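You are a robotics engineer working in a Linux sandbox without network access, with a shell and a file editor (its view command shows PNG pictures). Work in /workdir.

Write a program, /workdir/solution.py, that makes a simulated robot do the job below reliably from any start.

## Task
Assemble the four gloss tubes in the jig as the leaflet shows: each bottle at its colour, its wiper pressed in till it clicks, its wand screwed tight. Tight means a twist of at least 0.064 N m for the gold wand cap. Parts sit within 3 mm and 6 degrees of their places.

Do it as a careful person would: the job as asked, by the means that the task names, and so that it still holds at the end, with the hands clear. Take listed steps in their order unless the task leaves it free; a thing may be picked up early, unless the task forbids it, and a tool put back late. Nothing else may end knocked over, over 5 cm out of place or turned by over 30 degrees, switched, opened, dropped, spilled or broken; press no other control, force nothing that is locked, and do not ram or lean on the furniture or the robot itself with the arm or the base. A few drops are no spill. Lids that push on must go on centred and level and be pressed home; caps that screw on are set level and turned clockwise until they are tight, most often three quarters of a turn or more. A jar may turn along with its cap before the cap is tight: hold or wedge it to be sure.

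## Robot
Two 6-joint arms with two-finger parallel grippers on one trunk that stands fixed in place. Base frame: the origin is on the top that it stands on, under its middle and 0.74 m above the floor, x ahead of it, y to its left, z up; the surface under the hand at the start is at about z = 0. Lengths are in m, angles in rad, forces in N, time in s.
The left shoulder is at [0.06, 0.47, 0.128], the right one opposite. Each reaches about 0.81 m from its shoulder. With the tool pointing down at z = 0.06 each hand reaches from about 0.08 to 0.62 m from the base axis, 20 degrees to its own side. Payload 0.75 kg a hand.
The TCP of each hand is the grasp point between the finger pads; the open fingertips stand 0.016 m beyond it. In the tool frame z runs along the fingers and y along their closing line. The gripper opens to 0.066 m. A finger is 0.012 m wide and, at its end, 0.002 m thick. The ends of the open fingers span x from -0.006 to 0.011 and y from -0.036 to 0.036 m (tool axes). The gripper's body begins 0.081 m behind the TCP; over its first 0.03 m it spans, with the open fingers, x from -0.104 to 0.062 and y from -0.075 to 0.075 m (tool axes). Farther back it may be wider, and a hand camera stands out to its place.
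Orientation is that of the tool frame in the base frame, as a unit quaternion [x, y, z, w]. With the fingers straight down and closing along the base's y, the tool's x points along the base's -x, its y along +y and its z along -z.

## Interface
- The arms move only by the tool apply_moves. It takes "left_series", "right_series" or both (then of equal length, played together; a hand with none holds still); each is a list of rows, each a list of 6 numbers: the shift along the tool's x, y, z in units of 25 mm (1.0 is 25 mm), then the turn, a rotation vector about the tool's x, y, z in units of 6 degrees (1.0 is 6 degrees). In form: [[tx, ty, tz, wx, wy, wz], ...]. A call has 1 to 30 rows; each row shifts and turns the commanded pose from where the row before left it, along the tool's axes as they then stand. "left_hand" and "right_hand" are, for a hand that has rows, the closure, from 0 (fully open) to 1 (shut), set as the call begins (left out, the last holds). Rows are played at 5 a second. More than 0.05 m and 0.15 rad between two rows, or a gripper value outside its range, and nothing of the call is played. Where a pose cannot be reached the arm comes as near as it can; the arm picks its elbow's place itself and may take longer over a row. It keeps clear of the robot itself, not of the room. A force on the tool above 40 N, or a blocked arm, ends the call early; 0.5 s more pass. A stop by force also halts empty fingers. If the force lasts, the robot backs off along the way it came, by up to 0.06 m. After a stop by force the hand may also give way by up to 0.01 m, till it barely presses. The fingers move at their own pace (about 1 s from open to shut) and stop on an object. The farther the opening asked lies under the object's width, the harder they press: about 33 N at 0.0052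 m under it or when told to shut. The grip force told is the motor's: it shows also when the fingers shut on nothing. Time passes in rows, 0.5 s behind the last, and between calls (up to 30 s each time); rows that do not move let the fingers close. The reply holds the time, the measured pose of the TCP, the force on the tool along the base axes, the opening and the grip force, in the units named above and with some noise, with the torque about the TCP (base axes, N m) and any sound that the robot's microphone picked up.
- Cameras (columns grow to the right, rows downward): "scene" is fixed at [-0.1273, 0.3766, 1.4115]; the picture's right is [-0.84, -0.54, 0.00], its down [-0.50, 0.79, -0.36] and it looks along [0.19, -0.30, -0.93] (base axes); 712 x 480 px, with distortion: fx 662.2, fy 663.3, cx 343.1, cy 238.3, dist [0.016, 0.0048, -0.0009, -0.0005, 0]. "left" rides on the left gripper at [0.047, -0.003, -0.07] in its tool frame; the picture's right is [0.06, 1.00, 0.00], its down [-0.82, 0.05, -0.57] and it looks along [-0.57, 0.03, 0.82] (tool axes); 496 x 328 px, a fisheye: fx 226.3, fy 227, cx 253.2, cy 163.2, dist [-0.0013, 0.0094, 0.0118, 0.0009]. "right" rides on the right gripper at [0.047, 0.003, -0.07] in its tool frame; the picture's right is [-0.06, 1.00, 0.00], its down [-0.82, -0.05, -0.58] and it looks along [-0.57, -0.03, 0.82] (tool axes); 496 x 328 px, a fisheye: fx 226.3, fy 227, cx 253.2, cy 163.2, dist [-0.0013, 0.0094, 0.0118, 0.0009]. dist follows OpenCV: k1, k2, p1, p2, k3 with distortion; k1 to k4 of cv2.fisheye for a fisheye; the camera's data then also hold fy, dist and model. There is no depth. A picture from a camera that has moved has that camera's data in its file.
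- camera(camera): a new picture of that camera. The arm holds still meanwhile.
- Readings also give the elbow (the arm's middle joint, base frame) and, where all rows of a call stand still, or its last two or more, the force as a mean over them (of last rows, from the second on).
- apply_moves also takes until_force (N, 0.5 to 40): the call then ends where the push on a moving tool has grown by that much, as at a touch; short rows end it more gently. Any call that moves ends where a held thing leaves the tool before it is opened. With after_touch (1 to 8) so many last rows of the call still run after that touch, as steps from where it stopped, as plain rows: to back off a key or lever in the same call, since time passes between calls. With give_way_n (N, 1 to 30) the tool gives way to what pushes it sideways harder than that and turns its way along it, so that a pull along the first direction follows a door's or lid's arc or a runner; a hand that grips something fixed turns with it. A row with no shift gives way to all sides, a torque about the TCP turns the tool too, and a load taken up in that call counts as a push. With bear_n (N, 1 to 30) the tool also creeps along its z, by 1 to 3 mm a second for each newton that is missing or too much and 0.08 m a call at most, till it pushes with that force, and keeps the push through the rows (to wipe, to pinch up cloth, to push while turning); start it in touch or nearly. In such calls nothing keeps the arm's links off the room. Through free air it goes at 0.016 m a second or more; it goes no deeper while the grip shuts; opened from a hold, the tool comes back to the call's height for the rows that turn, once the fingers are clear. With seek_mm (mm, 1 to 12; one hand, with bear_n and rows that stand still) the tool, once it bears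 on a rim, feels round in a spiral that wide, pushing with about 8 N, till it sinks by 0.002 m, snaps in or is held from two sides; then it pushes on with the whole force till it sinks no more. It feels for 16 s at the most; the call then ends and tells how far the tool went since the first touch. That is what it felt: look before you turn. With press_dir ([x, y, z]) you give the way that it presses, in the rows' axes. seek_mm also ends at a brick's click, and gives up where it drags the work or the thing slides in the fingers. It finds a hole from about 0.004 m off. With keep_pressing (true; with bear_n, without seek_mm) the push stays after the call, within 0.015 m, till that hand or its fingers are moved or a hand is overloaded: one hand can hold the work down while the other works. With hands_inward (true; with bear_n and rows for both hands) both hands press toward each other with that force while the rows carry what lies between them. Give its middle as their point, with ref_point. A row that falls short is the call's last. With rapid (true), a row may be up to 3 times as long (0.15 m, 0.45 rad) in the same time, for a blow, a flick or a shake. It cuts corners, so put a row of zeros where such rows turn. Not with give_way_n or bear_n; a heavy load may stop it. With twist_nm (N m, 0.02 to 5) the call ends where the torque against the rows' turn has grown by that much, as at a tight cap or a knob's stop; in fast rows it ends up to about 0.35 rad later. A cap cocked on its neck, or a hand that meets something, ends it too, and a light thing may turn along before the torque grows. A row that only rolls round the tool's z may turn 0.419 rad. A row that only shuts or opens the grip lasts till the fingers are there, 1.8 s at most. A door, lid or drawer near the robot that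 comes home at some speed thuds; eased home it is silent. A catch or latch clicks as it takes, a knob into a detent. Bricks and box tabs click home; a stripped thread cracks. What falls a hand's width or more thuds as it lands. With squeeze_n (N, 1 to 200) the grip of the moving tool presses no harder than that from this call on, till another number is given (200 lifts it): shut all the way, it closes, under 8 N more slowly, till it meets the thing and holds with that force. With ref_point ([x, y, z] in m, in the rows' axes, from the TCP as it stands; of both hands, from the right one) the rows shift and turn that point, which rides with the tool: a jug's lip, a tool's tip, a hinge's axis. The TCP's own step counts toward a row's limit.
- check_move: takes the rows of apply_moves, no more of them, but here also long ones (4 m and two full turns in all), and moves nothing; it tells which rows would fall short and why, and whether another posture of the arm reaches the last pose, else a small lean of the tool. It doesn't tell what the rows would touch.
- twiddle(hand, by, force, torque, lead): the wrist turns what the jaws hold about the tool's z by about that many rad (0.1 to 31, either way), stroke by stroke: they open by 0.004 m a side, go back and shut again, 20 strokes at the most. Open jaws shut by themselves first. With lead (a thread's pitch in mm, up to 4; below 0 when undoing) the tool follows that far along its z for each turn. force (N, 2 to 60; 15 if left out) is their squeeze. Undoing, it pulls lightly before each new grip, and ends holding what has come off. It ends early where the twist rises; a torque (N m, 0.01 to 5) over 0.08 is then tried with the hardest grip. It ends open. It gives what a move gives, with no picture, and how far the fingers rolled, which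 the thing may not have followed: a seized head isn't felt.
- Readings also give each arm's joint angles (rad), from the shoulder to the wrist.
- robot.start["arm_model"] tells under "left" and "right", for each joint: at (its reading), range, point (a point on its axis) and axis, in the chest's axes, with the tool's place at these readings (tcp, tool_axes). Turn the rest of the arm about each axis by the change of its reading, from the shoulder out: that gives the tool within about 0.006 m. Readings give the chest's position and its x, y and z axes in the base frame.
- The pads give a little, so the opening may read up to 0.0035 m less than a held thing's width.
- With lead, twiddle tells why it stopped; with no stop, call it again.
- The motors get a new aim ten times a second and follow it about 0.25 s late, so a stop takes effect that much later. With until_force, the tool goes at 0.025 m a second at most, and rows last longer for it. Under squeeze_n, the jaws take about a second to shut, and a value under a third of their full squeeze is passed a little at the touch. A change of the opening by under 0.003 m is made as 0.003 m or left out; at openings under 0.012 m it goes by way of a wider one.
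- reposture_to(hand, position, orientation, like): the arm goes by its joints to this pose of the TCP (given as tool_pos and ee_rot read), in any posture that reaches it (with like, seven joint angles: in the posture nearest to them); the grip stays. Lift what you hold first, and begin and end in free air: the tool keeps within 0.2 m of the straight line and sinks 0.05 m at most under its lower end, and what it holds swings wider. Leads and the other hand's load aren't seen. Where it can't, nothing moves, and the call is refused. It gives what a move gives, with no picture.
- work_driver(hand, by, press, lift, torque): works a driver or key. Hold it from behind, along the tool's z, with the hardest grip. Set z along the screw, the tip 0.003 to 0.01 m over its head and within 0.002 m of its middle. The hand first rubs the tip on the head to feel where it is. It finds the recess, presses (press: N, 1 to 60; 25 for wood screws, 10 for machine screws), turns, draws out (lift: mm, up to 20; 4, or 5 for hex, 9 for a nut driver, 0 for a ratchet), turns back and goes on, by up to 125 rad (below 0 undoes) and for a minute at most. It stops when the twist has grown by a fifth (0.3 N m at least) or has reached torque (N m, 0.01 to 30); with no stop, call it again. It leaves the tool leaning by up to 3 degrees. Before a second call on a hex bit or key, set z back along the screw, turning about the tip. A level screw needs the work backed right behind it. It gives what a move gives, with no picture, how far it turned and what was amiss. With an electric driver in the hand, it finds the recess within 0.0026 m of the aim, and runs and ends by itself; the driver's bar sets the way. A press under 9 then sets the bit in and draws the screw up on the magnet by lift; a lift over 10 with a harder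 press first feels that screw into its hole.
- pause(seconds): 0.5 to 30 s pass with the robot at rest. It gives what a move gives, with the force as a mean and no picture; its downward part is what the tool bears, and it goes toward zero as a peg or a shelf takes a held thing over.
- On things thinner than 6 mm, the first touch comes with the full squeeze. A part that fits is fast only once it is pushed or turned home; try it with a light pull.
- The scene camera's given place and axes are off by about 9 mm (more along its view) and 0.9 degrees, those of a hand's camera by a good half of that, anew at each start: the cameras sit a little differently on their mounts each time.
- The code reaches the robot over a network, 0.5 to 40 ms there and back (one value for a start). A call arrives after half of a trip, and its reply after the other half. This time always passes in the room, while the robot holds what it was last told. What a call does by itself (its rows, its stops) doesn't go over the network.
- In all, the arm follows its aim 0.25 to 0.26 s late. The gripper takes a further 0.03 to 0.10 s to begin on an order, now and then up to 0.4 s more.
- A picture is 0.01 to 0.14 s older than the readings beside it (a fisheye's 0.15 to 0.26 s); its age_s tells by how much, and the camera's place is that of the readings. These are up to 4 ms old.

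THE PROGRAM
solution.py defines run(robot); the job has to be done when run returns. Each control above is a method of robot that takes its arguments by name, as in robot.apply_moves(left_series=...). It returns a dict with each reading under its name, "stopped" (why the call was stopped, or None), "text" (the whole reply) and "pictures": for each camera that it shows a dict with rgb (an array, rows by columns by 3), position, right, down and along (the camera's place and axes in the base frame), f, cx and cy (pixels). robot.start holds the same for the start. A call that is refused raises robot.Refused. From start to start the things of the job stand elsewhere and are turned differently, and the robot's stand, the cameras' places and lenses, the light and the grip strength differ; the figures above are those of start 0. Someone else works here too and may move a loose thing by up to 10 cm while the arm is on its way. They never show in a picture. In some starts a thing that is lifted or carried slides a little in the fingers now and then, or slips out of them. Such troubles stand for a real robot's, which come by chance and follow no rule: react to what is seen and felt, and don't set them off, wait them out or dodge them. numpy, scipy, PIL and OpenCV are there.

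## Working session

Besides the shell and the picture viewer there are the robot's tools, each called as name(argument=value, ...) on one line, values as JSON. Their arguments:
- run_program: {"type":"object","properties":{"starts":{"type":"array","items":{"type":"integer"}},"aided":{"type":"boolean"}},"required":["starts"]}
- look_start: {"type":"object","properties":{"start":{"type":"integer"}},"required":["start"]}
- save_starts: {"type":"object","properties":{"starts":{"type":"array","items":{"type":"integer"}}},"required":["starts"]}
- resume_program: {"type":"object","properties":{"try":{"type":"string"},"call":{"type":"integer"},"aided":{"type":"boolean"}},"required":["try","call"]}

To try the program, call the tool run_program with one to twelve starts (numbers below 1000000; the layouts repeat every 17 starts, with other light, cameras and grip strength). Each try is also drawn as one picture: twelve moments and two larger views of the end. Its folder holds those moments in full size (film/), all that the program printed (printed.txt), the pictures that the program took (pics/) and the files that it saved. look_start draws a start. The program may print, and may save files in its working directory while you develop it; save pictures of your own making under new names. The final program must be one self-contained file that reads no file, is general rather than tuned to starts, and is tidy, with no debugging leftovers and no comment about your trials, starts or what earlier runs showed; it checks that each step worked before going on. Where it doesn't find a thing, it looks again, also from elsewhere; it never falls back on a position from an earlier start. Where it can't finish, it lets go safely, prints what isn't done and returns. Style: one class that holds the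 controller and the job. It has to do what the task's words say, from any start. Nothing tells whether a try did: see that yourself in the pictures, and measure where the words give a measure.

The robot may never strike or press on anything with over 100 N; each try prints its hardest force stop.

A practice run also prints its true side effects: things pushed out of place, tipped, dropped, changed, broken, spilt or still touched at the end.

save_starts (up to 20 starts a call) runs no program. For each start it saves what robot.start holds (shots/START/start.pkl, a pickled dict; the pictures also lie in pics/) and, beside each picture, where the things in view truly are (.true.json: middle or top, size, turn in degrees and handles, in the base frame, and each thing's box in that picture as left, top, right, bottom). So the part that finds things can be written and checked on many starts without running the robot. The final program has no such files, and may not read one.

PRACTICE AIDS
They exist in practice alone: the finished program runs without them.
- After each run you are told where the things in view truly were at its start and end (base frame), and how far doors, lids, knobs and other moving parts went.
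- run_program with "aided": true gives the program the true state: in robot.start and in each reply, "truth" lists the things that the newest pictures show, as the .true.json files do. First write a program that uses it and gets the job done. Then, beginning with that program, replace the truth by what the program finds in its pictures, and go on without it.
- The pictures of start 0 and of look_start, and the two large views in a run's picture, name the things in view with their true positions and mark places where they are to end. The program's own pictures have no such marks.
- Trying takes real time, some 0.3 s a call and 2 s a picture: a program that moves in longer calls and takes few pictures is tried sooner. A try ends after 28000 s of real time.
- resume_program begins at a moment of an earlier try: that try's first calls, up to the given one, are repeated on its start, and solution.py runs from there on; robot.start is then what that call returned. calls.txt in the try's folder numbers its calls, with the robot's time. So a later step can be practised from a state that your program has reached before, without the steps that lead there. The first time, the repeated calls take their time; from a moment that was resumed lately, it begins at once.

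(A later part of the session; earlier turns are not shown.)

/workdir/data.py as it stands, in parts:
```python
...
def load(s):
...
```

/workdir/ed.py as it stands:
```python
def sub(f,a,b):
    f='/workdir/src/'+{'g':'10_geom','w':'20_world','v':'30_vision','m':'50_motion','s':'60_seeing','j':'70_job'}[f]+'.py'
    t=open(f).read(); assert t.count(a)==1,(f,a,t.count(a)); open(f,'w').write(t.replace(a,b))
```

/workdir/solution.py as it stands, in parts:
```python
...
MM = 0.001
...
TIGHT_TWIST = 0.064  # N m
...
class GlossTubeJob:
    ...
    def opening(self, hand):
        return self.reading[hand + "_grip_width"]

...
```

```bash
cd /workdir && cat src/50_motion.py; cat j0.py; cat b3.py; cat b4.py; cat build.sh
```

```text
# ---------------------------------------------------------------- the job

# The spots that the left hand looks down on to see its half of the mat. The right hand's mirror them.
SURVEY = np.array([(0.36, 0.44), (0.22, 0.47), (0.14, 0.37), (0, 0.36), (0.1, 0.24), (0.3, 0.29), (0.41, 0.21),
                   (0.22, 0.12)])
# The left hand's views of the jig: distance, then slant, bearing and heading in degrees. The right hand's mirror them.
JIG_VIEWS = ((0.27, 0, 0, 0), (0.2, 25, 0, 0), (0.2, 25, 180, 20), (0.23, 30, 90, -90), (0.21, 15, 180, -170),
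             (0.24, 48, 60, -100), (0.24, 48, 125, -50))
LIFT = np.array([2.5, 8, 25, 55, 85]) * MM  # heights over a grasp on the way down to it
TIGHT_TWIST = 0.064  # N m
PATIENCE = 8  # setbacks after which a step is given up


def new_thing(kind, T=None, seen=False):
    return Record(kind=kind, pieces=SHAPES[kind], pose=T, seen=seen, doubts=0)


class Setback(Exception):
    """A step did not work; the job looks again and tries anew."""


class GlossTubeJob:
    def __init__(self, robot):
        self.robot = robot
        self.reading = robot.start
        self.random = np.random.default_rng(0)
        self.arms = {hand: self.new_arm(hand) for hand in SIDE}
        # The furniture and the loose parts; the pose of one that is not `seen` is out of date.
        self.things = [new_thing(kind) for kind in (*FURNITURE, *COLOURS, *["wiper", "wand"] * len(COLOURS))]
        self.jig = self.things[0]
        self.stages = dict.fromkeys(COLOURS, EMPTY)
        self.fixtures = FIXTURES + UNSEEN
        self.clutter = np.zeros((0, 2))  # spots where something lies that is no part of the job
        self.views = []
        self.hints = []  # kinds of things, with spots to look for them
        self.clicks = 0
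        self.tries = 0  # how often the present step has failed

    # ------------------------------------------------------------ controller

    def new_arm(self, hand):
        """What is known of an arm: its calibration, its joints' friction, and the pose that it is aimed at."""
        aim, q = self.read_pose(hand), self.joints(hand)
        if aim[2, 2] < -np.cos(2 * DEG):  # an arm that is aimed straight down sags at its shoulder
            q[1] = np.pi - q[2] - q[4]
            aim = forward(hand, q)
        return Record(offset=np.zeros(6), mount=CAMERA_MOUNT[hand], balance=1, aim=aim, way=np.zeros(6),
                      bias=np.zeros(6), play=np.array([2.5, 9, 5, 2.5, 2.5, 3]) * 1e-3, held=None)

    def read_pose(self, hand):
        return pose(self.reading[hand + "_tool_pos"], Rotation.from_quat(self.reading[hand + "_ee_rot"]).as_matrix())

    def joints(self, hand):
        return inverse(hand, self.read_pose(hand))

    def opening(self, hand):
        return self.reading[hand + "_grip_width"]

    def tool(self, hand):
        """Where the tool truly is."""
        return forward(hand, self.joints(hand) + self.arms[hand].offset)

    def posture(self, hand, T):
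        """What the joints read when the tool truly is at T."""
        return inverse(hand, T) - self.arms[hand].offset

    def play(self, hand, aims, **options):
        """Sends aims as rows. Tells whether all of them were played."""
        arm = self.arms[hand]
        for first in range(0, len(aims), 30):
            chain = np.array([arm.aim, *aims[first:first + 30]])
            steps = inv(chain[:-1]) @ chain[1:]
            rows = np.c_[steps[:, :3, 3] / (25 * MM), rotvec(steps[:, :3, :3]) / (6 * DEG)]
            self.reading = self.robot.apply_moves(**{hand + "_series": rows.tolist()}, **options)
            self.clicks += len(re.findall("heard.*(snap|click)", self.reading["text"]))
            arm.aim = chain[-1]
            if self.reading["stopped"] or "out of reach" in self.reading["text"]:
                arm.aim, arm.way = self.read_pose(hand), np.zeros(6)
                return False
        return True

    def drive(self, hand, commands, **options):
        """Takes the aim through joint commands, in rows as long as they may be."""
        aims, last = [], inverse(hand, self.arms[hand].aim)
        for command in commands:
            for count in itertools.count(1):
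                chain = forward(hand, np.linspace(last, command, count + 1))
                steps = inv(chain[:-1]) @ chain[1:]
                if norm(steps[:, :3, 3], axis=1).max() < 0.045 and norm(rotvec(steps[:, :3, :3]), axis=1).max() < 0.147:
                    break
            aims.extend(chain[1:])
            last = command
        return self.play(hand, aims, **options)

    def lag(self, hand, q):
        """How far a command must lead each joint for the joint to reach q, going its present way."""
        arm = self.arms[hand]
        lead = arm.bias + arm.play * arm.way
        lead[1] += shoulder_load(hand, q) * (0.0014 * arm.way[1] - 0.0012) + 0.002
        return lead

    def follow(self, hand, postures, learn=True, **options):
        """Leads the joints through postures against their friction; free moves teach it more of that friction."""
        arm = self.arms[hand]
        begin = last = self.joints(hand)
        commands = []
        for q in postures:
            moving = np.abs(q - last) > 0.0025
            arm.way = np.where(moving, np.sign(q - last), arm.way)
            last = np.where(moving, q, last)
            commands.append(q + self.lag(hand, q))
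        done = self.drive(hand, commands, **options)
        if done and learn:
            miss = np.clip(postures[-1] - self.joints(hand), -0.01, 0.01) * (np.abs(postures[-1] - begin) > 0.005)
            arm.bias += 0.3 * miss
            arm.play = np.maximum(arm.play + 0.1 * miss * arm.way, 0.001)
        return done

    def glide(self, hand, *poses, step=15 * MM, **options):
        """Moves the tool straight from pose to pose."""
        path = np.vstack([between(A, B, step) for A, B in zip([self.tool(hand), *poses], poses)])
        postures = self.posture(hand, path)
        if joint_room(postures).min() < -0.13:
            raise Setback("a straight move is out of reach")
        return self.follow(hand, postures, **options)

    def miss(self, hand, T, point=PAD):
        """Shift of a point of the tool, and turn, that are still to go to T."""
        now = self.tool(hand)
        return np.r_[spot(T, point) - spot(now, point), rotvec(T[:3, :3] @ now[:3, :3].T)]

    def settle(self, hand, T, point=PAD, slack=(0.7 * MM, 1.2 * MM), tries=4):
        """Brings a point of the tool to its place at T, moving as few joints as will do."""
        arm = self.arms[hand]
        slack = np.array([slack[0], slack[0], slack[1], DEG, DEG, DEG])
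        for _ in range(tries):
            error = self.miss(hand, T, point) / slack
            if np.abs(error).max() < 1:
                return
            q, now = self.joints(hand), self.tool(hand)
            near = forward(hand, q + arm.offset + 1e-4 * np.eye(6))
            J = (np.c_[spot(near, point) - spot(now, point), rotvec(near[:, :3, :3] @ now[:3, :3].T)] / slack).T / 1e-4
            subsets = J * grid(*[(0, 1)] * 6)[1:, None, :]
            across = np.swapaxes(subsets, 1, 2)
            steps = (inv(across @ subsets + 400 * np.eye(6)) @ across) @ error
            doubt = np.where(np.sign(steps) == arm.way, 0.001, 0.002)
            left_over = np.sum((steps @ J.T - error) ** 2, 1) + np.sum((subsets * doubt[:, None]) ** 2, (1, 2))
            step = steps[np.argmin(left_over)]
            turning = (step != 0) & (np.sign(step) != arm.way)
            arm.way = np.where(turning, np.sign(step), arm.way)
            self.drive(hand, [np.where(turning, q + self.lag(hand, q), inverse(hand, arm.aim)) + step])

    def relax(self, hand):
        """Takes the push off the joints, so that the tool stays put while the fingers move."""
        self.arms[hand].way, q = np.zeros(6), self.joints(hand)
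        self.drive(hand, [q + self.lag(hand, q)])

    def fingers(self, hand, opening, **options):
        """Opens or shuts the fingers on the spot."""
        self.play(hand, [self.arms[hand].aim], **{hand + "_hand": 1 - opening / FULL_OPENING}, **options)

    def roll(self, hand, angle, advance=0.0):
        """Rolls the hand about the fingers' axis, clockwise as it sees it, while it advances along that axis."""
        shares = np.linspace(0, 1, int(abs(angle) / 0.4) + 2)[1:]
        return self.play(hand, self.arms[hand].aim @ pose(np.outer(shares * advance, UP), turn(Z, shares * angle)))

    def rest(self):
        self.reading = self.robot.pause(seconds=0.5)

    # ------------------------------------------------------------ planning

    def known(self, *left_out):
        """The pieces and poses of the things whose places are known."""
        return [(thing.pieces, thing.pose) for thing in self.things
                if thing.pose is not None and (thing.seen or thing.kind in FURNITURE)
                and not any(thing is other for other in left_out)]

    def covered(self, points):
        """How far the last survey shows something other than bare mat at points; NaN where it doesn't show them."""
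        return plan_of(self.views, points.astype("f4"), ["solid"])["solid"]

    def clearance(self, hand, q, opening, ignore=None, floor=0.0, underway=False):
        """How near the arm comes to anything, up to 40 mm, at each of the postures q.

        When it is under way its load counts too, and the other arm where it stands instead of where it parks.
        """
        arm, other = self.arms[hand], OTHER[hand]
        balls = np.pad(np.vstack([finger_points(width) for width in np.atleast_1d(opening)]), ((0, 0), (0, 1)))
        if underway and arm.held:
            balls = np.vstack([balls_around(arm.held.pieces, arm.held.grip), balls])
        centres, radii = arm_balls(hand, q + arm.offset, balls)
        radii[len(balls):] += 5 * MM
        gaps = np.minimum(centres[..., 2] - radii - floor, 40 * MM)
        fixtures = self.fixtures + ([] if underway else KEEP_OUT)
        for pieces, T in self.known(ignore) + [([piece], np.eye(4)) for piece in fixtures]:
            ends = np.array([piece.middle + side * piece.half for piece in pieces for side in (-1, 1)])
            away = centres - spot(T, (ends.min(0) + ends.max(0)) / 2)
            within = norm(np.ptp(ends, axis=0)) / 2 + radii + gaps.min(1, keepdims=True)
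            near = np.einsum("...i,...i", away, away) < within ** 2
            if near.any():
                gaps[near] = np.minimum(gaps[near], distance(centres[near], pieces, T) - radii[np.nonzero(near)[1]])
        others, sizes = arm_balls(other, self.joints(other) if underway else PARKED[other], [[0, 0, -0.02, 0.04]])
        body = slice(len(balls) - 1, None)
        apart = norm(centres[:, body, None] - others, axis=-1) - radii[body, None] - sizes - 25 * MM
        return np.min([gaps.min(1), apart.min((1, 2)), self_clearance(hand, q + arm.offset) + 20 * MM], 0)

    def route(self, hand, goal, opening):
        """Postures by which the arm gets to a goal posture, high over the mat and well clear of everything."""
        begin, held = self.joints(hand), self.arms[hand].held
        options = dict(opening=opening, floor=45 * MM, underway=True)
        ends = np.minimum(self.clearance(hand, np.array([begin, goal]), **options) - 2 * MM, 30 * MM)
        lift = np.array([0, -1, 0.3, 0, 0.3, 0])
        routes = [[begin, goal]]
        for amount in (0.1, 0.2, 0.35, 0.5):
            routes += [[begin, (begin + goal) / 2 + amount * lift, goal], [begin, begin + amount * lift, goal],
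                       [begin, goal + amount * lift, goal], [begin, begin + amount * lift, goal + amount * lift, goal]]
        for spread in np.linspace(0, 0.55, 400):
            amounts, shares = self.random.uniform(0, 0.5, 2), self.random.uniform(0, 1, 6)
            halfway = begin + shares * (goal - begin) + self.random.normal(0, spread, 6) + amounts.mean() * lift
            routes.append([begin, begin + amounts[0] * lift / 2, halfway, goal + amounts[1] * lift / 2, goal])
        for corners, care in zip(routes, np.linspace(1, 0.2, len(routes))):
            corners = [begin, *(np.clip(q, JOINT_LOW, JOINT_HIGH) for q in corners[1:-1]), goal]
            path = np.vstack([np.linspace(a, b, int(np.abs(b - a).max() / 0.04) + 2)
                              for a, b in zip(corners, corners[1:])])
            if held and held.kind in COLOURS:  # an open bottle stays about upright
                upright = (forward(hand, path) @ held.grip)[:, 2, 2]
                if upright.min() < min(upright[0], upright[-1]) - 0.3:
                    continue
            gone = np.abs(path[:, None] - [begin, goal]).max(-1)
            needed = np.minimum((ends + care * 0.06 * np.maximum(gone - 0.03, 0)).min(1), care * 30 * MM)
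            if np.all(self.clearance(hand, path, **options) >= needed):
                return corners[1:]
        raise Setback("no free way for the %s arm" % hand)

    def travel(self, hand, goal, opening=None):
        """Goes to a posture through free air, easing in; empty fingers may change their opening on the way."""
        options = {} if opening is None else {hand + "_hand": 1 - opening / FULL_OPENING}
        corners = [self.joints(hand)] + self.route(hand, goal, max(self.opening(hand), opening or 0))
        left = np.abs(goal - corners[-2]).max()
        easing = [goal + (corners[-2] - goal) * rest / left for rest in (0.05, 0.012) if left > 1.3 * rest]
        if not self.follow(hand, corners[1:-1] + easing + [goal], **options):
            raise Setback("the %s arm was stopped on its way" % hand)

    def park(self, hand):
        if np.abs(PARKED[hand] - self.joints(hand)).max() > 0.1:
            self.travel(hand, PARKED[hand])

    def viewpoint(self, hand, target, reach, slant=0.0, bearing=0.0, heading=None):
        """A free posture from which the camera sees a point from about this far, at this slant and bearing."""
        if heading is None:
            headings = np.arctan2(*(target - SHOULDER[hand])[1::-1]) + np.arange(-120, 121, 30) * DEG
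        else:
            headings = heading + np.arange(-30, 31, 15) * DEG
        yaw, lean_x, lean_y, scale = grid(headings, *[np.arange(-45, 46, 15) * DEG] * 2, (1, 0.8, 1.25)).T
        lean = rot(np.c_[lean_x, lean_y, 0 * yaw]) @ rot(slant * np.array([-np.sin(bearing), np.cos(bearing), 0]))
        R = lean @ turn(Z, yaw) @ turn(Y, 12 * DEG) @ TOOL_DOWN  # puts the point above the fingers in the picture
        eyes = target + lean[:, :, 2] * reach * scale[:, None]
        q = self.posture(hand, pose(eyes - R @ self.arms[hand].mount[:3, 3], R))
        cost = (4 * np.hypot(lean_x, lean_y) + 3 * np.abs(np.log(scale)) + 0.4 * np.abs(q - self.joints(hand)).max(1)
                + (0.3 if heading is None else 1.5) * np.abs(yaw - np.mean(headings)))
        order = [i for i in np.argsort(cost) if joint_room(q[i]) > 0][:200]
        if order:
            free = self.clearance(hand, q[order], FULL_OPENING, floor=60 * MM, underway=True) > 20 * MM
            if free.any():
                return q[order[np.argmax(free)]]
        return None

    def before_mat(self, hand, T):
        """A free posture near T in which the camera sees the held part against the bare mat."""
        arm, shifts = self.arms[hand], grid(*[np.arange(-0.12, 0.121, 0.03)] * 2, (0, 0.04))
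        eye, things = (T @ arm.mount)[:3, 3], [*self.known(), (self.fixtures, np.eye(4))]
        halo = np.vstack([piece.edges[::5, 0] for piece in arm.held.pieces]) * [2, 2, 1.1]
        rays = unit(place(T @ arm.held.grip, halo) - eye)
        cost = np.array([hidden(there + rays * there[2] / np.maximum(-rays[:, 2:], 0.3), there, things).mean()
                         for there in eye + shifts]) + 2 * norm(shifts, axis=1)
        q = self.posture(hand, pose(shifts) @ T)
        free = (joint_room(q) > 0) & (self.clearance(hand, q, self.opening(hand), underway=True) > 15 * MM)
        return q[np.argmin(cost + 2 * ~free)]

    def approaches(self, hand, tools, rises, opening, ignore=None, stay=0.1):
        """How awkward it is to come straight down to each of some tool poses; infinite where it can't be done."""
        q = self.posture(hand, raised(tools[:, None], rises))
        room, lean = joint_room(q).min(1), np.arccos(np.clip(-tools[:, 2, 2], -1, 1))
        change = np.abs(q[:, -1] - self.joints(hand)).max(1)
        cost = lean ** 2 + 3 * np.abs(tools[:, 2, 1]) + np.exp(-room / 0.12) + stay * change
        able = (room > 0) & (lean < 75 * DEG) & (np.ptp(q, axis=1).max(1) < 1)
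        cost[~able] = np.inf
        if able.any():
            gaps = self.clearance(hand, q[able].reshape(-1, 6), opening, ignore).reshape(-1, len(rises))
            brush = np.maximum(0.5 - gaps.min(1) / MM, 0)  # where there is no other way, a finger may brush a neighbour
            cost[able] += np.where(brush < 4.5, 2 * brush + 5 * np.exp(-gaps[:, 1:].min(1) / (4 * MM)), np.inf)
            tips = place(tools, finger_corners(np.max(opening))[:, 0].reshape(-1, 3))
            low = np.isfinite(cost) & (tips[..., 2].min(1) < 10 * MM)
            if low.any():  # keep the fingertips off whatever else lies on the mat
                cost[low] += 2 * np.nan_to_num(self.covered(tips[low])).mean(1)
        return Record(cost=cost, tools=tools, tops=q[:, -1])

    def choices(self, hand, kind, T, rises, **options):
        """For each hold of a part at T, the approaches to it from all round its axis."""
        way = HANDLING[kind]
        return [self.approaches(hand, T @ yaws(way.step) @ hold.tool, rises, (hold.opening, hold.width), **options)
                for hold in way.holds]

    def best_grasp(self, hand, kind, takes, leaves=()):
        """The hold and the approach that suit both ends of a move best; after a failure, chance has a say."""
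        grasps = []
        for hold, take, leave in itertools.zip_longest(HANDLING[kind].holds, takes, leaves):
            cost = take.cost + hold.cost + self.random.uniform(0, 0.7 * self.tries, len(take.cost))
            if leave:
                cost += np.min(leave.cost + 0.1 * np.abs(take.tops[:, None] - leave.tops).max(-1), 1)
            i = np.argmin(cost)
            grasps.append(Record(cost=cost[i], hand=hand, hold=hold, tool=take.tools[i], top=take.tops[i],
                                 leaves=leaves))
        return min(grasps, key=lambda grasp: grasp.cost)

    def sidestep(self, hand, tool, rises, opening, ignore):
        """A small shift that gives the fingers more room on their way down to a pose."""
        shifts = np.vstack([0 * UP, 7 * MM * yaws(45)[:, :3, 0]])
        q = self.posture(hand, raised((pose(shifts) @ tool)[:, None], rises))
        gaps = self.clearance(hand, q.reshape(-1, 6), opening, ignore).reshape(len(shifts), -1).min(1)
        worth = np.minimum(gaps, 8 * MM) - 0.3 * norm(shifts, axis=1) - (joint_room(q).min(1) < -0.05)
        return pose(shifts[np.argmax(worth)])

    def free_spots(self, near):
        """Some spots of bare mat with room around them, the nearest to a point first."""
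        spots = grid(np.arange(0.14, 0.43, 0.02), np.arange(-0.38, 0.39, 0.02), [0])
        disc = grid(*[np.arange(-0.048, 0.05, 0.008)] * 2, [0])
        clutter = self.covered(spots[:, None] + disc[norm(disc, axis=1) < 0.05])
        room = np.min([distance(spots, pieces, T) for pieces, T in self.known()], 0)
        room = np.minimum(room, distance(spots, FIXTURES, np.eye(4)) - 0.06)
        cost = norm(spots - near, axis=1) - 2 * np.minimum(room, 0.1) + 4 * np.nan_to_num(clutter, nan=1).mean(1)
        chosen = []
        for i in np.argsort(cost):
            if room[i] > 0.055 and all(norm(spots[i] - other) > 0.08 for other in chosen):
                chosen.append(spots[i])
        return chosen[:8]

    def resting_places(self, kind, near, stances=None):
        """Poses in which a part can be set down on the mat, to be taken again."""
        ways, places = resting(kind), []
        if stances is None:
            stances = [*ways[0][::15], *([] if kind == "wand" else ways[1][::len(ways[1]) // 3])]
        for free, stance in itertools.product(self.free_spots(near), stances):
            balls = balls_around(SHAPES[kind], stance)
            offset = free - (balls[:, :3].min(0) + balls[:, :3].max(0)) * [0.5, 0.5, 0]
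            if min((distance(balls[:, :3] + offset, *thing) - balls[:, 3]).min() for thing in self.known()) > 15 * MM:
                places.append(pose(offset) @ stance)
        return places
def main(job,rec): job.run()
import glob,pickle,re,numpy as np
from core import *
np.set_printoptions(precision=2,suppress=True,linewidth=220)
rows=[]
for d in sorted(glob.glob('runs/018_start*')+glob.glob('runs/020_start*')):
    log=pickle.load(open(d+'/log.pkl','rb')); lines=open(d+'/dev.txt').read().split('\n')
    cur=None
    for l in lines:
        p=l.split()
        if len(p)<4: continue
        if p[3]=='screw': cur=dict(run=d[5:],colour=p[4],rolls=[],shut=[])
        if cur and p[3]=='roll': cur['rolls'].append((int(p[0]),float(p[4])))
        if cur and p[3]=='fingers' and p[4]=='0': cur['shut'].append(int(p[0]))
        if cur and p[3]=='cap_is_down':
            R=[c for c,a in cur['rolls'] if c>cur['shut'][-1]]
            hand='left' if 'left_series' in log[R[-1]][1] else 'right'
            g=lambda c,k:np.array(log[c][2][hand+k])
            tw=np.array([g(c,'_moment')[2] for c in R]); w=np.array([g(c,'_grip_width') for c in R])*1e3
            P=np.array([g(c,'_tool_pos') for c in R])*1e3
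            st=[a for c,a in cur['rolls'] if c>cur['shut'][-1]]
            rows.append((cur['run'],cur['colour'],hand,len(cur['shut']),len(R),tw[-7:],w[-1]-w.max(),w[-1],norm((P[-1]-P[max(-6,-len(P))])[:2]),sum(np.array(st)==0.1),g(R[-1],'_gripper_force')))
            cur=None
for r in rows: print(r[0][4:],r[1][:3],r[2][0],r[3],r[4],r[5],'dw %.1f w %.1f move %.1f n%d f%.0f'%r[6:])
import glob,pickle,re,numpy as np
from core import *
np.set_printoptions(precision=2,suppress=True,linewidth=220)
rows=[]
def cap(log,c,colour):
    T=log[c][2]['truth']; b=[t for t in T if colour in t['name']][0]
    k=min((t for t in T if 'wand cap' in t['name']),key=lambda t:norm(np.subtract(t['centre'],b['centre'])[:2]))
    return k['yaw']-b['yaw'],k['centre'][2],k['foot_top_z'][1]
for d in sorted(glob.glob('runs/016_start*')+glob.glob('runs/018_start*')+glob.glob('runs/020_start*')):
    log=pickle.load(open(d+'/log.pkl','rb')); lines=open(d+'/dev.txt').read().split('\n')
    cur=None
    for l in lines:
        p=l.split()
        if len(p)<4: continue
        if p[3]=='screw': cur=dict(run=d[5:],colour=p[4],rolls=[],shut=[],fr=[])
        if cur and p[3]=='see_tube' and not cur['shut']: cur['first']=int(p[0])
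        if cur and p[3]=='roll':
            cur['rolls'].append((int(p[0]),float(p[4])))
            if p[4]=='0.05': cur['fr'].append(int(p[0]))
        if cur and p[3]=='fingers' and p[4]=='0': cur['shut'].append(int(p[0]))
        if cur and p[3]=='cap_is_down':
            R=[c for c,a in cur['rolls'] if c>cur['shut'][-1]]
            hand='left' if 'left_series' in log[R[-1]][1] else 'right'
            g=lambda c,k:np.array(log[c][2][hand+k])
            fr=np.array([g(c,'_moment')[2] for c in cur['fr']])
            tw=np.array([g(c,'_moment')[2] for c in R])-fr.mean()
            st=[a for c,a in cur['rolls'] if c>cur['shut'][-1]]
            try: a,b=cap(log,cur['first'],cur['colour']),cap(log,int(p[0]),cur['colour'])
            except Exception: cur=None; continue
            tot=(a[0]-b[0]+180)%360-180+720
            rows.append((tot,cur['run'],cur['colour'],hand,fr.mean(),fr.std(),tw[-7:],st[-7:],a[2],b[2]))
            cur=None
rows.sort(key=lambda r:r[0]); pickle.dump(rows,open('tw.pkl','wb'))
for r in rows[:45]+rows[-12:]: print(r[0],r[1][:3]+r[1][9:],r[2][:3],r[3][0],'fr %.2f+-%.2f'%r[4:6],r[6],''.join('.' if s==.1 else 'o' for s in r[7]),r[8],r[9])
print(len(rows),np.unique([r[0] for r in rows],return_counts=True))
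#!/bin/bash
cd /workdir; cat src/*.py > core.py
if [ -n "$1" ]; then cat core.py dev.py "$@" > solution.py; else cp core.py solution.py; fi
```

```bash
cd /workdir && cat > b6.py <<'EOF'
import glob,pickle,re,numpy as np
np.set_printoptions(precision=2,suppress=True,linewidth=220)
rows=[]
for d in sorted(glob.glob('runs/016_start*')+glob.glob('runs/018_start*')+glob.glob('runs/020_start*')):
    log=pickle.load(open(d+'/log.pkl','rb')); lines=open(d+'/dev.txt').read().split('\n')
    cur=None
    for l in lines:
        p=l.split()
        if len(p)<4: continue
        if p[3]=='screw': cur=dict(run=d[5:],colour=p[4],strokes=[],fr=[],on=False)
        if not cur: continue
        if p[3]=='fingers':
            cur['on']=p[4]=='0'
            if cur['on']: cur['strokes'].append([])
        if p[3]=='roll':
            c=int(p[0]); hand='left' if 'left_series' in log[c][1] else 'right'
            m=log[c][2][hand+'_moment'][2]; w=log[c][2][hand+'_grip_width']*1e3
            if cur['on']: cur['strokes'][-1].append((float(p[4]),m-np.mean(cur['fr']),w))
            elif p[4]=='0.05': cur['fr'].append(m)
        if p[3]=='cap_is_down': rows.append(cur); cur=None
T=0.064
early=[];gain=[];minw=[]
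for r in rows:
    S=[np.array(s) for s in r['strokes'] if s]
    total=sum(s[:,0].sum() for s in S); gone=0; hit=None
    for s in S:
        for i in range(len(s)):
            gone+=s[i,0]
            t=np.r_[np.zeros(5),s[:i+1,1]]
            if total-gone>1.0: early.append((t[-2:].mean() if t[-2:].min()>T else 0,r['run'],r['colour'],total-gone))
            if hit is None and t[-2:].min()>T and t[-2:].mean()>2.8*T: hit=total-gone
    gain.append(hit if hit is not None else -1); minw.append(min(s[:,2].min() for s in S))
early.sort(reverse=True)
for e in early[:10]: print(e)
print(len(rows),np.sort(gain)); print(np.sort(minw)[:20])
EOF
OMP_NUM_THREADS=1 python3 b6.py
```

```text
(np.float64(0.09), '020_start82', 'pink', np.float64(4.740000000000003))
(np.float64(0.0875), '020_start83', 'red', np.float64(6.060000000000003))
(np.float64(0.0825), '020_start83', 'red', np.float64(6.160000000000003))
(np.float64(0.08000000000000002), '020_start75', 'red', np.float64(7.670000000000003))
(np.float64(0.07500000000000001), '020_start79', 'purple', np.float64(9.610000000000001))
(np.float64(0.07500000000000001), '020_start75', 'red', np.float64(8.469999999999999))
(np.float64(0.07500000000000001), '018_start64', 'pink', np.float64(10.470000000000002))
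(np.float64(0.075), '020_start75', 'red', np.float64(5.720000000000003))
(np.float64(0.07250000000000001), '020_start83', 'red', np.float64(5.9600000000000035))
(np.float64(0.07), '020_start75', 'red', np.float64(9.3))
80 [-1.  -1.  -1.  -1.  -1.  -1.  -1.  -1.  -1.  -1.  -1.  -1.   0.   0.   0.   0.   0.   0.   0.   0.   0.   0.   0.   0.   0.   0.   0.   0.   0.1  0.1  0.1  0.1  0.1  0.1  0.1  0.1  0.1  0.1  0.1  0.1  0.1  0.1  0.1
  0.1  0.1  0.1  0.1  0.1  0.1  0.1  0.2  0.2  0.2  0.2  0.2  0.2  0.2  0.2  0.2  0.2  0.3  0.3  0.3  0.3  0.3  0.3  0.3  0.3  0.3  0.3  0.3  0.3  0.3  0.3  0.3  0.3  0.3  0.3  0.3  0.3]
[20.1 20.1 20.1 20.1 20.1 20.1 20.2 20.2 20.2 20.2 20.2 20.2 20.2 20.3 20.3 20.3 20.3 20.3 20.3 20.3]
```

```bash
cd /workdir && ls runs/019_start72 | head; cat runs/019_start72/printed.txt; head -c 600 runs/019_start72/calls.txt
```

```text
calls.txt
film
film.png
pics
printed.txt
solution.py
Setback: the wiper is not between the fingers
Setback: the red tube's cap didn't come tight
The purple tube is finished.
The orange tube is finished.
The red tube is finished.
The pink tube is finished.
1 2.0 s apply_moves
2 4.3 s apply_moves
3 6.2 s apply_moves
4 7.2 s pause
5 7.2 s camera
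6 9.1 s apply_moves
7 10.1 s pause
8 10.1 s camera
9 12.4 s apply_moves
10 13.5 s pause
11 13.5 s camera
12 16.1 s apply_moves
13 17.1 s pause
14 17.2 s camera
15 19.4 s apply_moves
16 20.4 s pause
17 20.4 s camera
18 22.5 s apply_moves
19 23.5 s pause
20 23.5 s camera
21 26.3 s apply_moves
22 27.3 s pause
23 27.3 s camera
24 29.4 s apply_moves
25 30.4 s pause
26 30.4 s camera
27 34.2 s apply_moves
28 36.0 s apply_moves
29 37.0 s pause
30 37.0 s camera
31 38.7 s apply_moves
32 39.7 s pause
```

```bash
cd /workdir && cat src/60_seeing.py
```

```text
    # ------------------------------------------------------------ seeing

    def look(self, hand):
        """Takes a picture with a hand's camera, once the hand has come to rest."""
        self.rest()
        view = Record(hand=hand, joints=self.joints(hand), opening=self.opening(hand),
                      lens=self.robot.camera(camera=hand)["pictures"][hand])
        self.develop(view)
        return view

    def develop(self, view):
        arm = self.arms[view.hand]
        view.tool = forward(view.hand, view.joints + arm.offset)
        vars(view).update(picture_of(view.lens, arm.balance), pose=view.tool @ arm.mount)
        view.clear = clear_pixels(view, arm.mount, view.opening)

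    def tour(self, hand, stations):
        """Takes pictures from those viewpoints that the hand can get to."""
        self.park(OTHER[hand])
        views = []
        for station in stations:
            goal = self.viewpoint(hand, *station)
            if goal is not None:
                with contextlib.suppress(Setback):
                    self.travel(hand, goal, None if self.arms[hand].held else FULL_OPENING)
                    views.append(self.look(hand))
        return views

    def survey(self, hand, scatter=0.0):
        """Pictures of a hand's half of the mat."""
        targets = SURVEY * [1, SIDE[hand]] + self.random.uniform(-scatter, scatter, SURVEY.shape)
        return self.tour(hand, [(np.r_[target, 0], 0.29) for target in targets])

    def calibrate(self, scatter):
        """Surveys the mat, and finds from the fingers and the jig where the hands and their cameras truly are."""
        views, mounts = [], {}
        for hand, arm in self.arms.items():
            own = self.survey(hand, scatter)
            if len(own) < 4:
                raise Setback("the %s hand can't get to its viewpoints" % hand)
            mounts[hand] = fit_mount(hand, own)
            arm.mount, arm.balance = mounts[hand].pose, MAT_COLOUR / mat_colour([view.lens for view in own])
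            for view in own:
                self.develop(view)
            views += own
        sightings = list(filter(None, (sight_jig(view, [0.27, 0], (0.22, 0.25)) for view in views)))
        if not sightings:
            raise Setback("the jig is not in sight")
        jig = levelled(max(sightings, key=lambda seen: seen.worth).pose)
        for hand in reversed(SIDE):
            side = SIDE[hand]
            target = spot(jig, [0, 0.03 * side, 0.034])
            own = self.tour(hand, [(target, reach, slant * DEG, side * bearing * DEG, side * heading * DEG)
                                   for reach, slant, bearing, heading in JIG_VIEWS])
            sightings += filter(None, (sight_jig(view, jig[:3, 3], (0.14, 0.14)) for view in own))
            views += own
        arms, jig, agreeing = adjust(sightings, mounts)
        if min(agreeing.values()) < 4 or sum(agreeing.values()) < 0.7 * len(sightings):
            raise Setback("the pictures of the jig don't agree")
        for hand, arm in self.arms.items():
            arm.offset, arm.mount = arms[hand]
        for view in views:
            self.develop(view)
        self.views, self.jig.pose, self.jig.seen = views, jig, True

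    def search(self, views, thing, area):
        """Places where something like a thing shows within an area, the most convincing first."""
        large, places = thing.kind in FURNITURE, []
        furniture = [other for other in self.things if other.seen and other.kind in FURNITURE]
        others = [(other.pieces, other.pose) for other in furniture]
        levels = [(0, area)]
        for other in [] if large else furniture:
            half = np.abs(other.pose[:2, :2]) @ other.pieces[0].half[:2] + 10 * MM
            corners = np.clip(other.pose[:2, 3] + [-half, half], *area)
            if np.ptp(corners, axis=0).min() > 0:
                levels += [(level * MM, corners) for level in LEVELS.get(other.kind, ())]
        cell = (6 if large else 2 if thing.kind == "wiper" else 2.5) * MM
        spread = leeway(10, 10, 1, 0.5, 0.5, 5) if large else leeway(4, 4, 2, 5, 5, 10)
        for (level, corners), stances in itertools.product(levels, resting(thing.kind)):
            stances = raised(stances, level)
            if min(spot(stances[0], piece.middle)[2] for piece in thing.pieces) < 0:
                continue
            count, extent = 4 if level or thing.kind in COLOURS else 10, np.ptp(corners, axis=0) / 2
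            for score, T in sweep(views, TEMPLATES[thing.kind], stances, corners.mean(0), extent, cell, count):
                centre, best = middle(thing.kind, T), best_views(views, thing.pieces, T, others)
                if best and rests_on(centre, level, others):
                    found = best_fit(best, thing.pieces, look_alikes(thing.kind, T), spread, thing.pieces[0].middle,
                                     reaches=(10, 7, 5, 3, 2) if large else (4, 3, 2), others=others, sway=1)
                    worth = found.share ** 2 * np.sqrt(score)
                    places.append(Record(pose=supported(thing.kind, found.pose, T), worth=worth))
        return sorted(places, key=lambda found: -found.worth)

    def rummage(self, views, thing, area):
        """Places where a part that has a colour of its own shows, propped up at whatever angle."""
        main, others, spread = thing.pieces[0], self.known(), leeway(6, 6, 8, 15, 15, 15)
        spots = [blob for blob in blobs(views, main.cue, area)
                 if min(distance(blob[1], *other) for other in others) > 4 * MM]
        for amount, centre in spots[:3]:
            best = best_views(views, thing.pieces, pose(centre - main.middle), others)
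            if len(best) > 1:
                fits = [fit(best[:3], thing.pieces, T, spread, pose(centre), (8, 5, 3), others, 1)
                        for T in pose(centre) @ tumbled(thing.kind)]
                rough = max(fits, key=lambda found: found.shown * (found.share - 1 / 3))
                found = fit(best, thing.pieces, rough.pose, spread, pose(centre), (5, 3, 2, 2), others, 1)
                if found.share ** 2 * amount > 0.28:
                    yield Record(pose=found.pose, worth=found.share ** 2 * amount / 2)

    def missing(self, kind):
        return [thing for thing in self.things if thing.kind == kind and not thing.seen]

    def candidates(self, views, kind, area):
        """Places where a missing thing of a kind may be, for as long as one is missing."""
        searches = [self.search, self.rummage] if kind in ("wand", *COLOURS) else [self.search]
        for found in (found for search in searches for found in search(views, self.missing(kind)[0], area)):
            centre = middle(kind, found.pose)
            taken = any(distance(centre, other.pieces, other.pose) < 3 * MM for other in self.things if other.seen)
            if found.worth > 0.03 and not taken:
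                yield found, centre
            if not self.missing(kind):
                return

    def take_stock(self, views, area=AREA):
        """Searches an area for all things whose places aren't known. Gives the spots that would bear a closer look."""
        doubtful = []
        for kind in filter(self.missing, SHAPES):
            spots = []
            for found, centre in self.candidates(views, kind, area):
                least = 0.17 if kind == "wiper" else 0.14 if kind == "wand" or found.pose[2, 2] < 0.7 else 0.055
                cluttered = norm(self.clutter - centre[:2], axis=1).min(initial=1) < 6 * MM
                if found.worth > (0.3 if cluttered else least * 0.85 ** min(self.tries, 3)):
                    thing = min(self.missing(kind),
                                key=lambda thing: 1 if thing.pose is None else norm(thing.pose[:3, 3] - centre))
                    thing.pose, thing.seen = found.pose, True
                elif kind not in FURNITURE and not cluttered and all(norm(centre - other) > 0.08 for other in spots):
                    spots.append(centre)
            doubtful += [(kind, centre) for centre in spots[:3]]
        return doubtful

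    def note_clutter(self):
        """Once all the job's things are known, whatever else shows on the mat is not to be taken for one of them."""
        if all(thing.seen for thing in self.things) and not len(self.clutter):
            spots = grid(*(np.arange(*ends, 4 * MM) for ends in AREA.T), [4 * MM])
            spots = spots[self.covered(spots) > 0.6]
            self.clutter = spots[np.min([distance(spots, *thing) for thing in self.known()], 0) > 40 * MM, :2]

    def look_everywhere(self):
        self.views = [view for hand in SIDE for view in self.survey(hand, 0.03)]
        self.hints += self.take_stock(self.views)

    def follow_hints(self):
        """Takes a closer look at the spots where something has gone missing or was seen in doubt."""
        while self.hints:
            kind, centre = self.hints.pop(0)
            hand = min(SIDE, key=lambda hand: norm(centre - SHOULDER[hand]) + 0.3 * bool(self.arms[hand].held))
            bearings = (np.arange(0, 360, 90) + self.random.uniform(0, 90)) * DEG
            for colour, stage in self.stages.items():  # it may have fallen into a tube
                neck = spot(self.foot(colour), NECK_TOP * UP)
                if self.missing(kind) and next_part(colour, stage) == kind and norm((neck - centre)[:2]) < 40 * MM:
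                    for view in self.tour(hand, [(neck, 0.14, 20 * DEG, bearings[0])]):
                        self.find_in_tube(view, colour, self.see_tube(view, colour))
            if self.missing(kind):
                views = self.tour(hand, [(centre * [1, 1, 0] + 0.05 * turn(Z, way)[:, 0], 0.24, 10 * DEG, way)
                                         for way in bearings])
                self.views = self.views[-32:] + views
                self.take_stock(views, centre[:2] + np.array([[-0.15], [0.15]]))

    def lose(self, thing, trouble="is not where it was"):
        thing.seen = False
        thing.doubts += 1
        self.hints.append((thing.kind, middle(thing.kind, thing.pose)))
        raise Setback("the %s %s" % (NAMES[thing.kind], trouble))

    def in_view(self, view, *left_out):
        """What may hide a thing in a view."""
        held = self.arms[view.hand].held
        return self.known(*left_out) + ([(held.pieces, view.tool @ held.grip)] if held else [])

    def see_again(self, view, thing, shifts=(-5 * MM, 0, 5 * MM)):
        """Measures a thing's place anew in a close view. Tells False if the view shows that it isn't there."""
        lying = abs(thing.pose[2, 2]) < 0.7
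        spread = leeway(4, 4, 1.2, 2.5, 2.5, 6) if lying else leeway(4, 4, 0.7, 0.5, 0.5, 6)
        if norm(view.pose[:3, 3] - thing.pose[:3, 3]) < 0.13 and thing.kind != "wand":
            spread[2] *= 3  # from this near, its size tells how far it is, but for a cap's mirroring rim
        guesses = [shift @ T for T in look_alikes(thing.kind, thing.pose) for shift in pose(grid(shifts, shifts, [0]))]
        found = best_fit([view], thing.pieces, guesses, spread, thing.pieces[0].middle,
                         reaches=(8, 5, 3, 2, 2), others=self.in_view(view, thing))
        if found.shown < 20:
            return True
        there = found.share > {"wiper": 0.42, "wand": 0.54}.get(thing.kind, 0.33) * 0.9 ** min(thing.doubts, 2)
        if there:
            thing.pose = found.pose
        return there

    def see_surroundings(self, view, thing):
        """Measures anew the things around a part that is to be taken, so that the fingers can keep clear of them."""
        centre = middle(thing.kind, thing.pose)
        for other in self.things:
            if other.seen and other is not thing and distance(centre, other.pieces, other.pose) < 50 * MM:
                if other.kind in FURNITURE:
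                    found = fit([view], other.pieces, other.pose, leeway(4, 4, 0.3, 0.1, 0.1, 1),
                                pose(centre), (8, 5, 3, 2), self.in_view(view, other))
                    other.pose = found.pose if found.share > 0.4 else other.pose
                else:
                    self.see_again(view, other, (0,))

    def see_in_hand(self, view, before_mat=False):
        """Measures how a part sits in the fingers. Tells False if it seems to have turned but doesn't show clearly."""
        held = self.arms[view.hand].held
        self.feel_held(view.hand)
        if held.kind == "wiper":  # too dim in the hand's shadow; it stays as it was taken
            return True
        frame, spread = view.tool @ pose(held.hold.point), leeway(2, 0.7, 2, 1, 2, 1.5)
        slides = grid((0, -6, 6), [0], (0, -6, 6), [0], (0, -9, 9, -18, 18, -27, 27), [0]) * MM_DEG
        fits = [fit([view], held.pieces, T, spread, frame, (7, 5, 3, 2, 2))
                for T in nudged(view.tool @ held.grip, frame, slides)]
        found = max(fits, key=lambda found: found.shown * (found.share - 1 / 3 + 0.08 * (found is fits[0])))
        if found.share > (0.55 if held.kind in COLOURS else 0.4 if before_mat else 0.6):
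            held.grip = inv(view.tool) @ fit([view], held.pieces, found.pose, spread, frame, (3, 2)).pose
            return True
        return found.pose[:3, 2] @ (view.tool @ held.grip)[:3, 2] > np.cos(5 * DEG)

    def see_tube(self, view, colour):
        """Measures the jig and one of its tubes in a close view. Gives the pose of that tube's foot."""
        guesses = pose(grid((0, -7 * MM, 7 * MM), (0, -7 * MM, 7 * MM), [0])) @ levelled(self.jig.pose)
        point, others = POCKETS[colour] + 24 * MM * UP, self.in_view(view, self.jig)
        near = best_fit([view], self.jig.pieces, guesses[:1], leeway(2, 2, 1.5, 0.5, 0.5, 1), point, others=others)
        found = best_fit([view], self.jig.pieces, guesses, leeway(6, 6, 1.5, 0.5, 0.5, 2), point, others=others,
                         reaches=(10, 7, 5, 3, 2, 2))
        if found.share < near.share + 10 / (near.shown + 5):  # too little shows to tell that it stands elsewhere
            found = near
        if found.share < 0.42 * 0.8 ** self.tries - 8 / (found.shown + 5):
            self.lose(self.jig)
        self.jig.pose = found.pose
        foot, pieces = self.foot(colour), assembled(parts_of(colour, self.stages[colour]))
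        if pieces:
            spread = leeway(0.5, 0.5, 0.2, 0.4, 0.4, 1)
            foot = fit([view], pieces, foot, spread, None, (3, 2, 2), self.in_view(view)).pose
        return foot

    def seated(self, view, colour, foot, stage):
        """Whether the part that a tube gets at a stage shows in its place."""
        kind, height = parts_of(colour, stage)[-1]
        spread = leeway(1, 1, 1.5, 1.5, 1.5, 2)
        found = fit([view], SHAPES[kind], raised(foot, height), spread, None, (4, 3, 2), self.in_view(view))
        return found.share > 0.3

    def cap_is_down(self, view, colour):
        """Whether a tube's cap shows at the end of its thread rather than at the beginning."""
        foot, heights = self.see_tube(view, colour), [seat_height(colour, stage) for stage in (TIGHT, WAND_IN)]
        found = best_fit([view], SHAPES["wand"], raised(foot, heights), leeway(0.7, 0.7, 4, 1, 1, 1), CAP_TOP * UP,
                         reaches=(4, 3, 2), others=self.in_view(view))
        return found.share > 0.3 and found.pose[2, 3] - foot[2, 3] < np.mean(heights)

    def see_wiper(self, view, foot):
        """How a wiper sits in a bottle's neck: straight, unless it clearly looks cocked."""
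        others, spread = self.in_view(view), leeway(1.2, 1.2, 1, 6, 6, 6)
        fits = [fit([view], SHAPES["wiper"], T, spread, pose(middle("wiper", T)), (4, 3, 2), others)
                for tilt in (0, 28, 48, 70, 95) for T in foot @ wiper_in_neck(tilt)]
        return max(fits, key=lambda found: found.share + 0.06 * (found is fits[0]))

    def bare(self, view, colour, foot):
        """Whether the coloured rim of a bottle's neck shows all round."""
        rim = place(foot, 7 * MM * yaws(15)[:, :3, 0] + NECK_TOP * UP)
        return np.percentile(sample(view.cues[CUES.index(colour)], project(view, rim)), 25) > 0.3

    def find_in_tube(self, view, colour, foot):
        """Looks for a missing part in the tube that needs it, and moves the tube on a stage if it is in its place."""
        stage = self.stages[colour]
        part = self.missing(next_part(colour, stage))[-1]
        if part.kind == "wiper":
            found = self.see_wiper(view, foot)
            there = found.share > 0.65 or not self.bare(view, colour, foot)
            if there and found.pose[2, 2] < np.cos(15 * DEG):
                part.pose, part.seen, there = found.pose, True, False
        else:
            there = self.seated(view, colour, foot, stage + 1)
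        if there:
            self.things = [thing for thing in self.things if thing is not part]
            self.set_stage(colour, stage + 1)
        return there

    def check_tube(self, view, colour):
        """Makes sure that the part last put into a tube is in its place. Gives the pose of the tube's foot."""
        foot, stage = self.see_tube(view, colour), self.stages[colour] - 1
        if next_part(colour, stage):
            part = new_thing(next_part(colour, stage), foot)
            self.things.append(part)
            self.set_stage(colour, stage)
            if not self.find_in_tube(view, colour, foot):
                self.lose(part, "doesn't show straight in the %s tube" % colour)
        return foot

    def feel_held(self, hand):
        """Makes sure that the fingers still hold their part."""
        arm = self.arms[hand]
        if self.opening(hand) < 0.4 * arm.held.hold.width:
            part, arm.held = arm.held, None
            part.pose = self.tool(hand) @ part.grip
            self.things.append(part)
            self.lose(part)
```

```bash
cd /workdir && cat > e_5.py <<'EOF'
from ed import sub
sub('j', """                tight = twists.min() > TIGHT_TWIST and twists.mean() > 1.6 * TIGHT_TWIST
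""", """                tight = is_tight(twists)
""")
sub('j', "return 17 * MM < self.opening(hand) < 24 * MM", "return 18.8 * MM < self.opening(hand) < 24 * MM")
sub('m', '''class Setback(Exception):''', '''def is_tight(twists):
    """Whether the last twists on a cap are over the mark by more than the wrist's friction could account for."""
    return any(twists[-count:].min() > TIGHT_TWIST and twists[-count:].mean() > margin * TIGHT_TWIST
               for count, margin in ((2, 2.8), (5, 1.6)))


class Setback(Exception):''')
EOF
python3 e_5.py && diff -r src src_018; ./build.sh j0.py && python3 -m py_compile solution.py && cp -r src src_023
```

```text
diff -r src/50_motion.py src_018/50_motion.py
20,25d19
< def is_tight(twists):
<     """Whether the last twists on a cap are over the mark by more than the wrist's friction could account for."""
<     return any(twists[-count:].min() > TIGHT_TWIST and twists[-count:].mean() > margin * TIGHT_TWIST
<                for count, margin in ((2, 2.8), (5, 1.6)))
< 
< 
diff -r src/70_job.py src_018/70_job.py
290c290
<             return 18.8 * MM < self.opening(hand) < 24 * MM
---
>             return 17 * MM < self.opening(hand) < 24 * MM
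307c307
<                 tight = is_tight(twists)
---
>                 tight = twists.min() > TIGHT_TWIST and twists.mean() > 1.6 * TIGHT_TWIST
```

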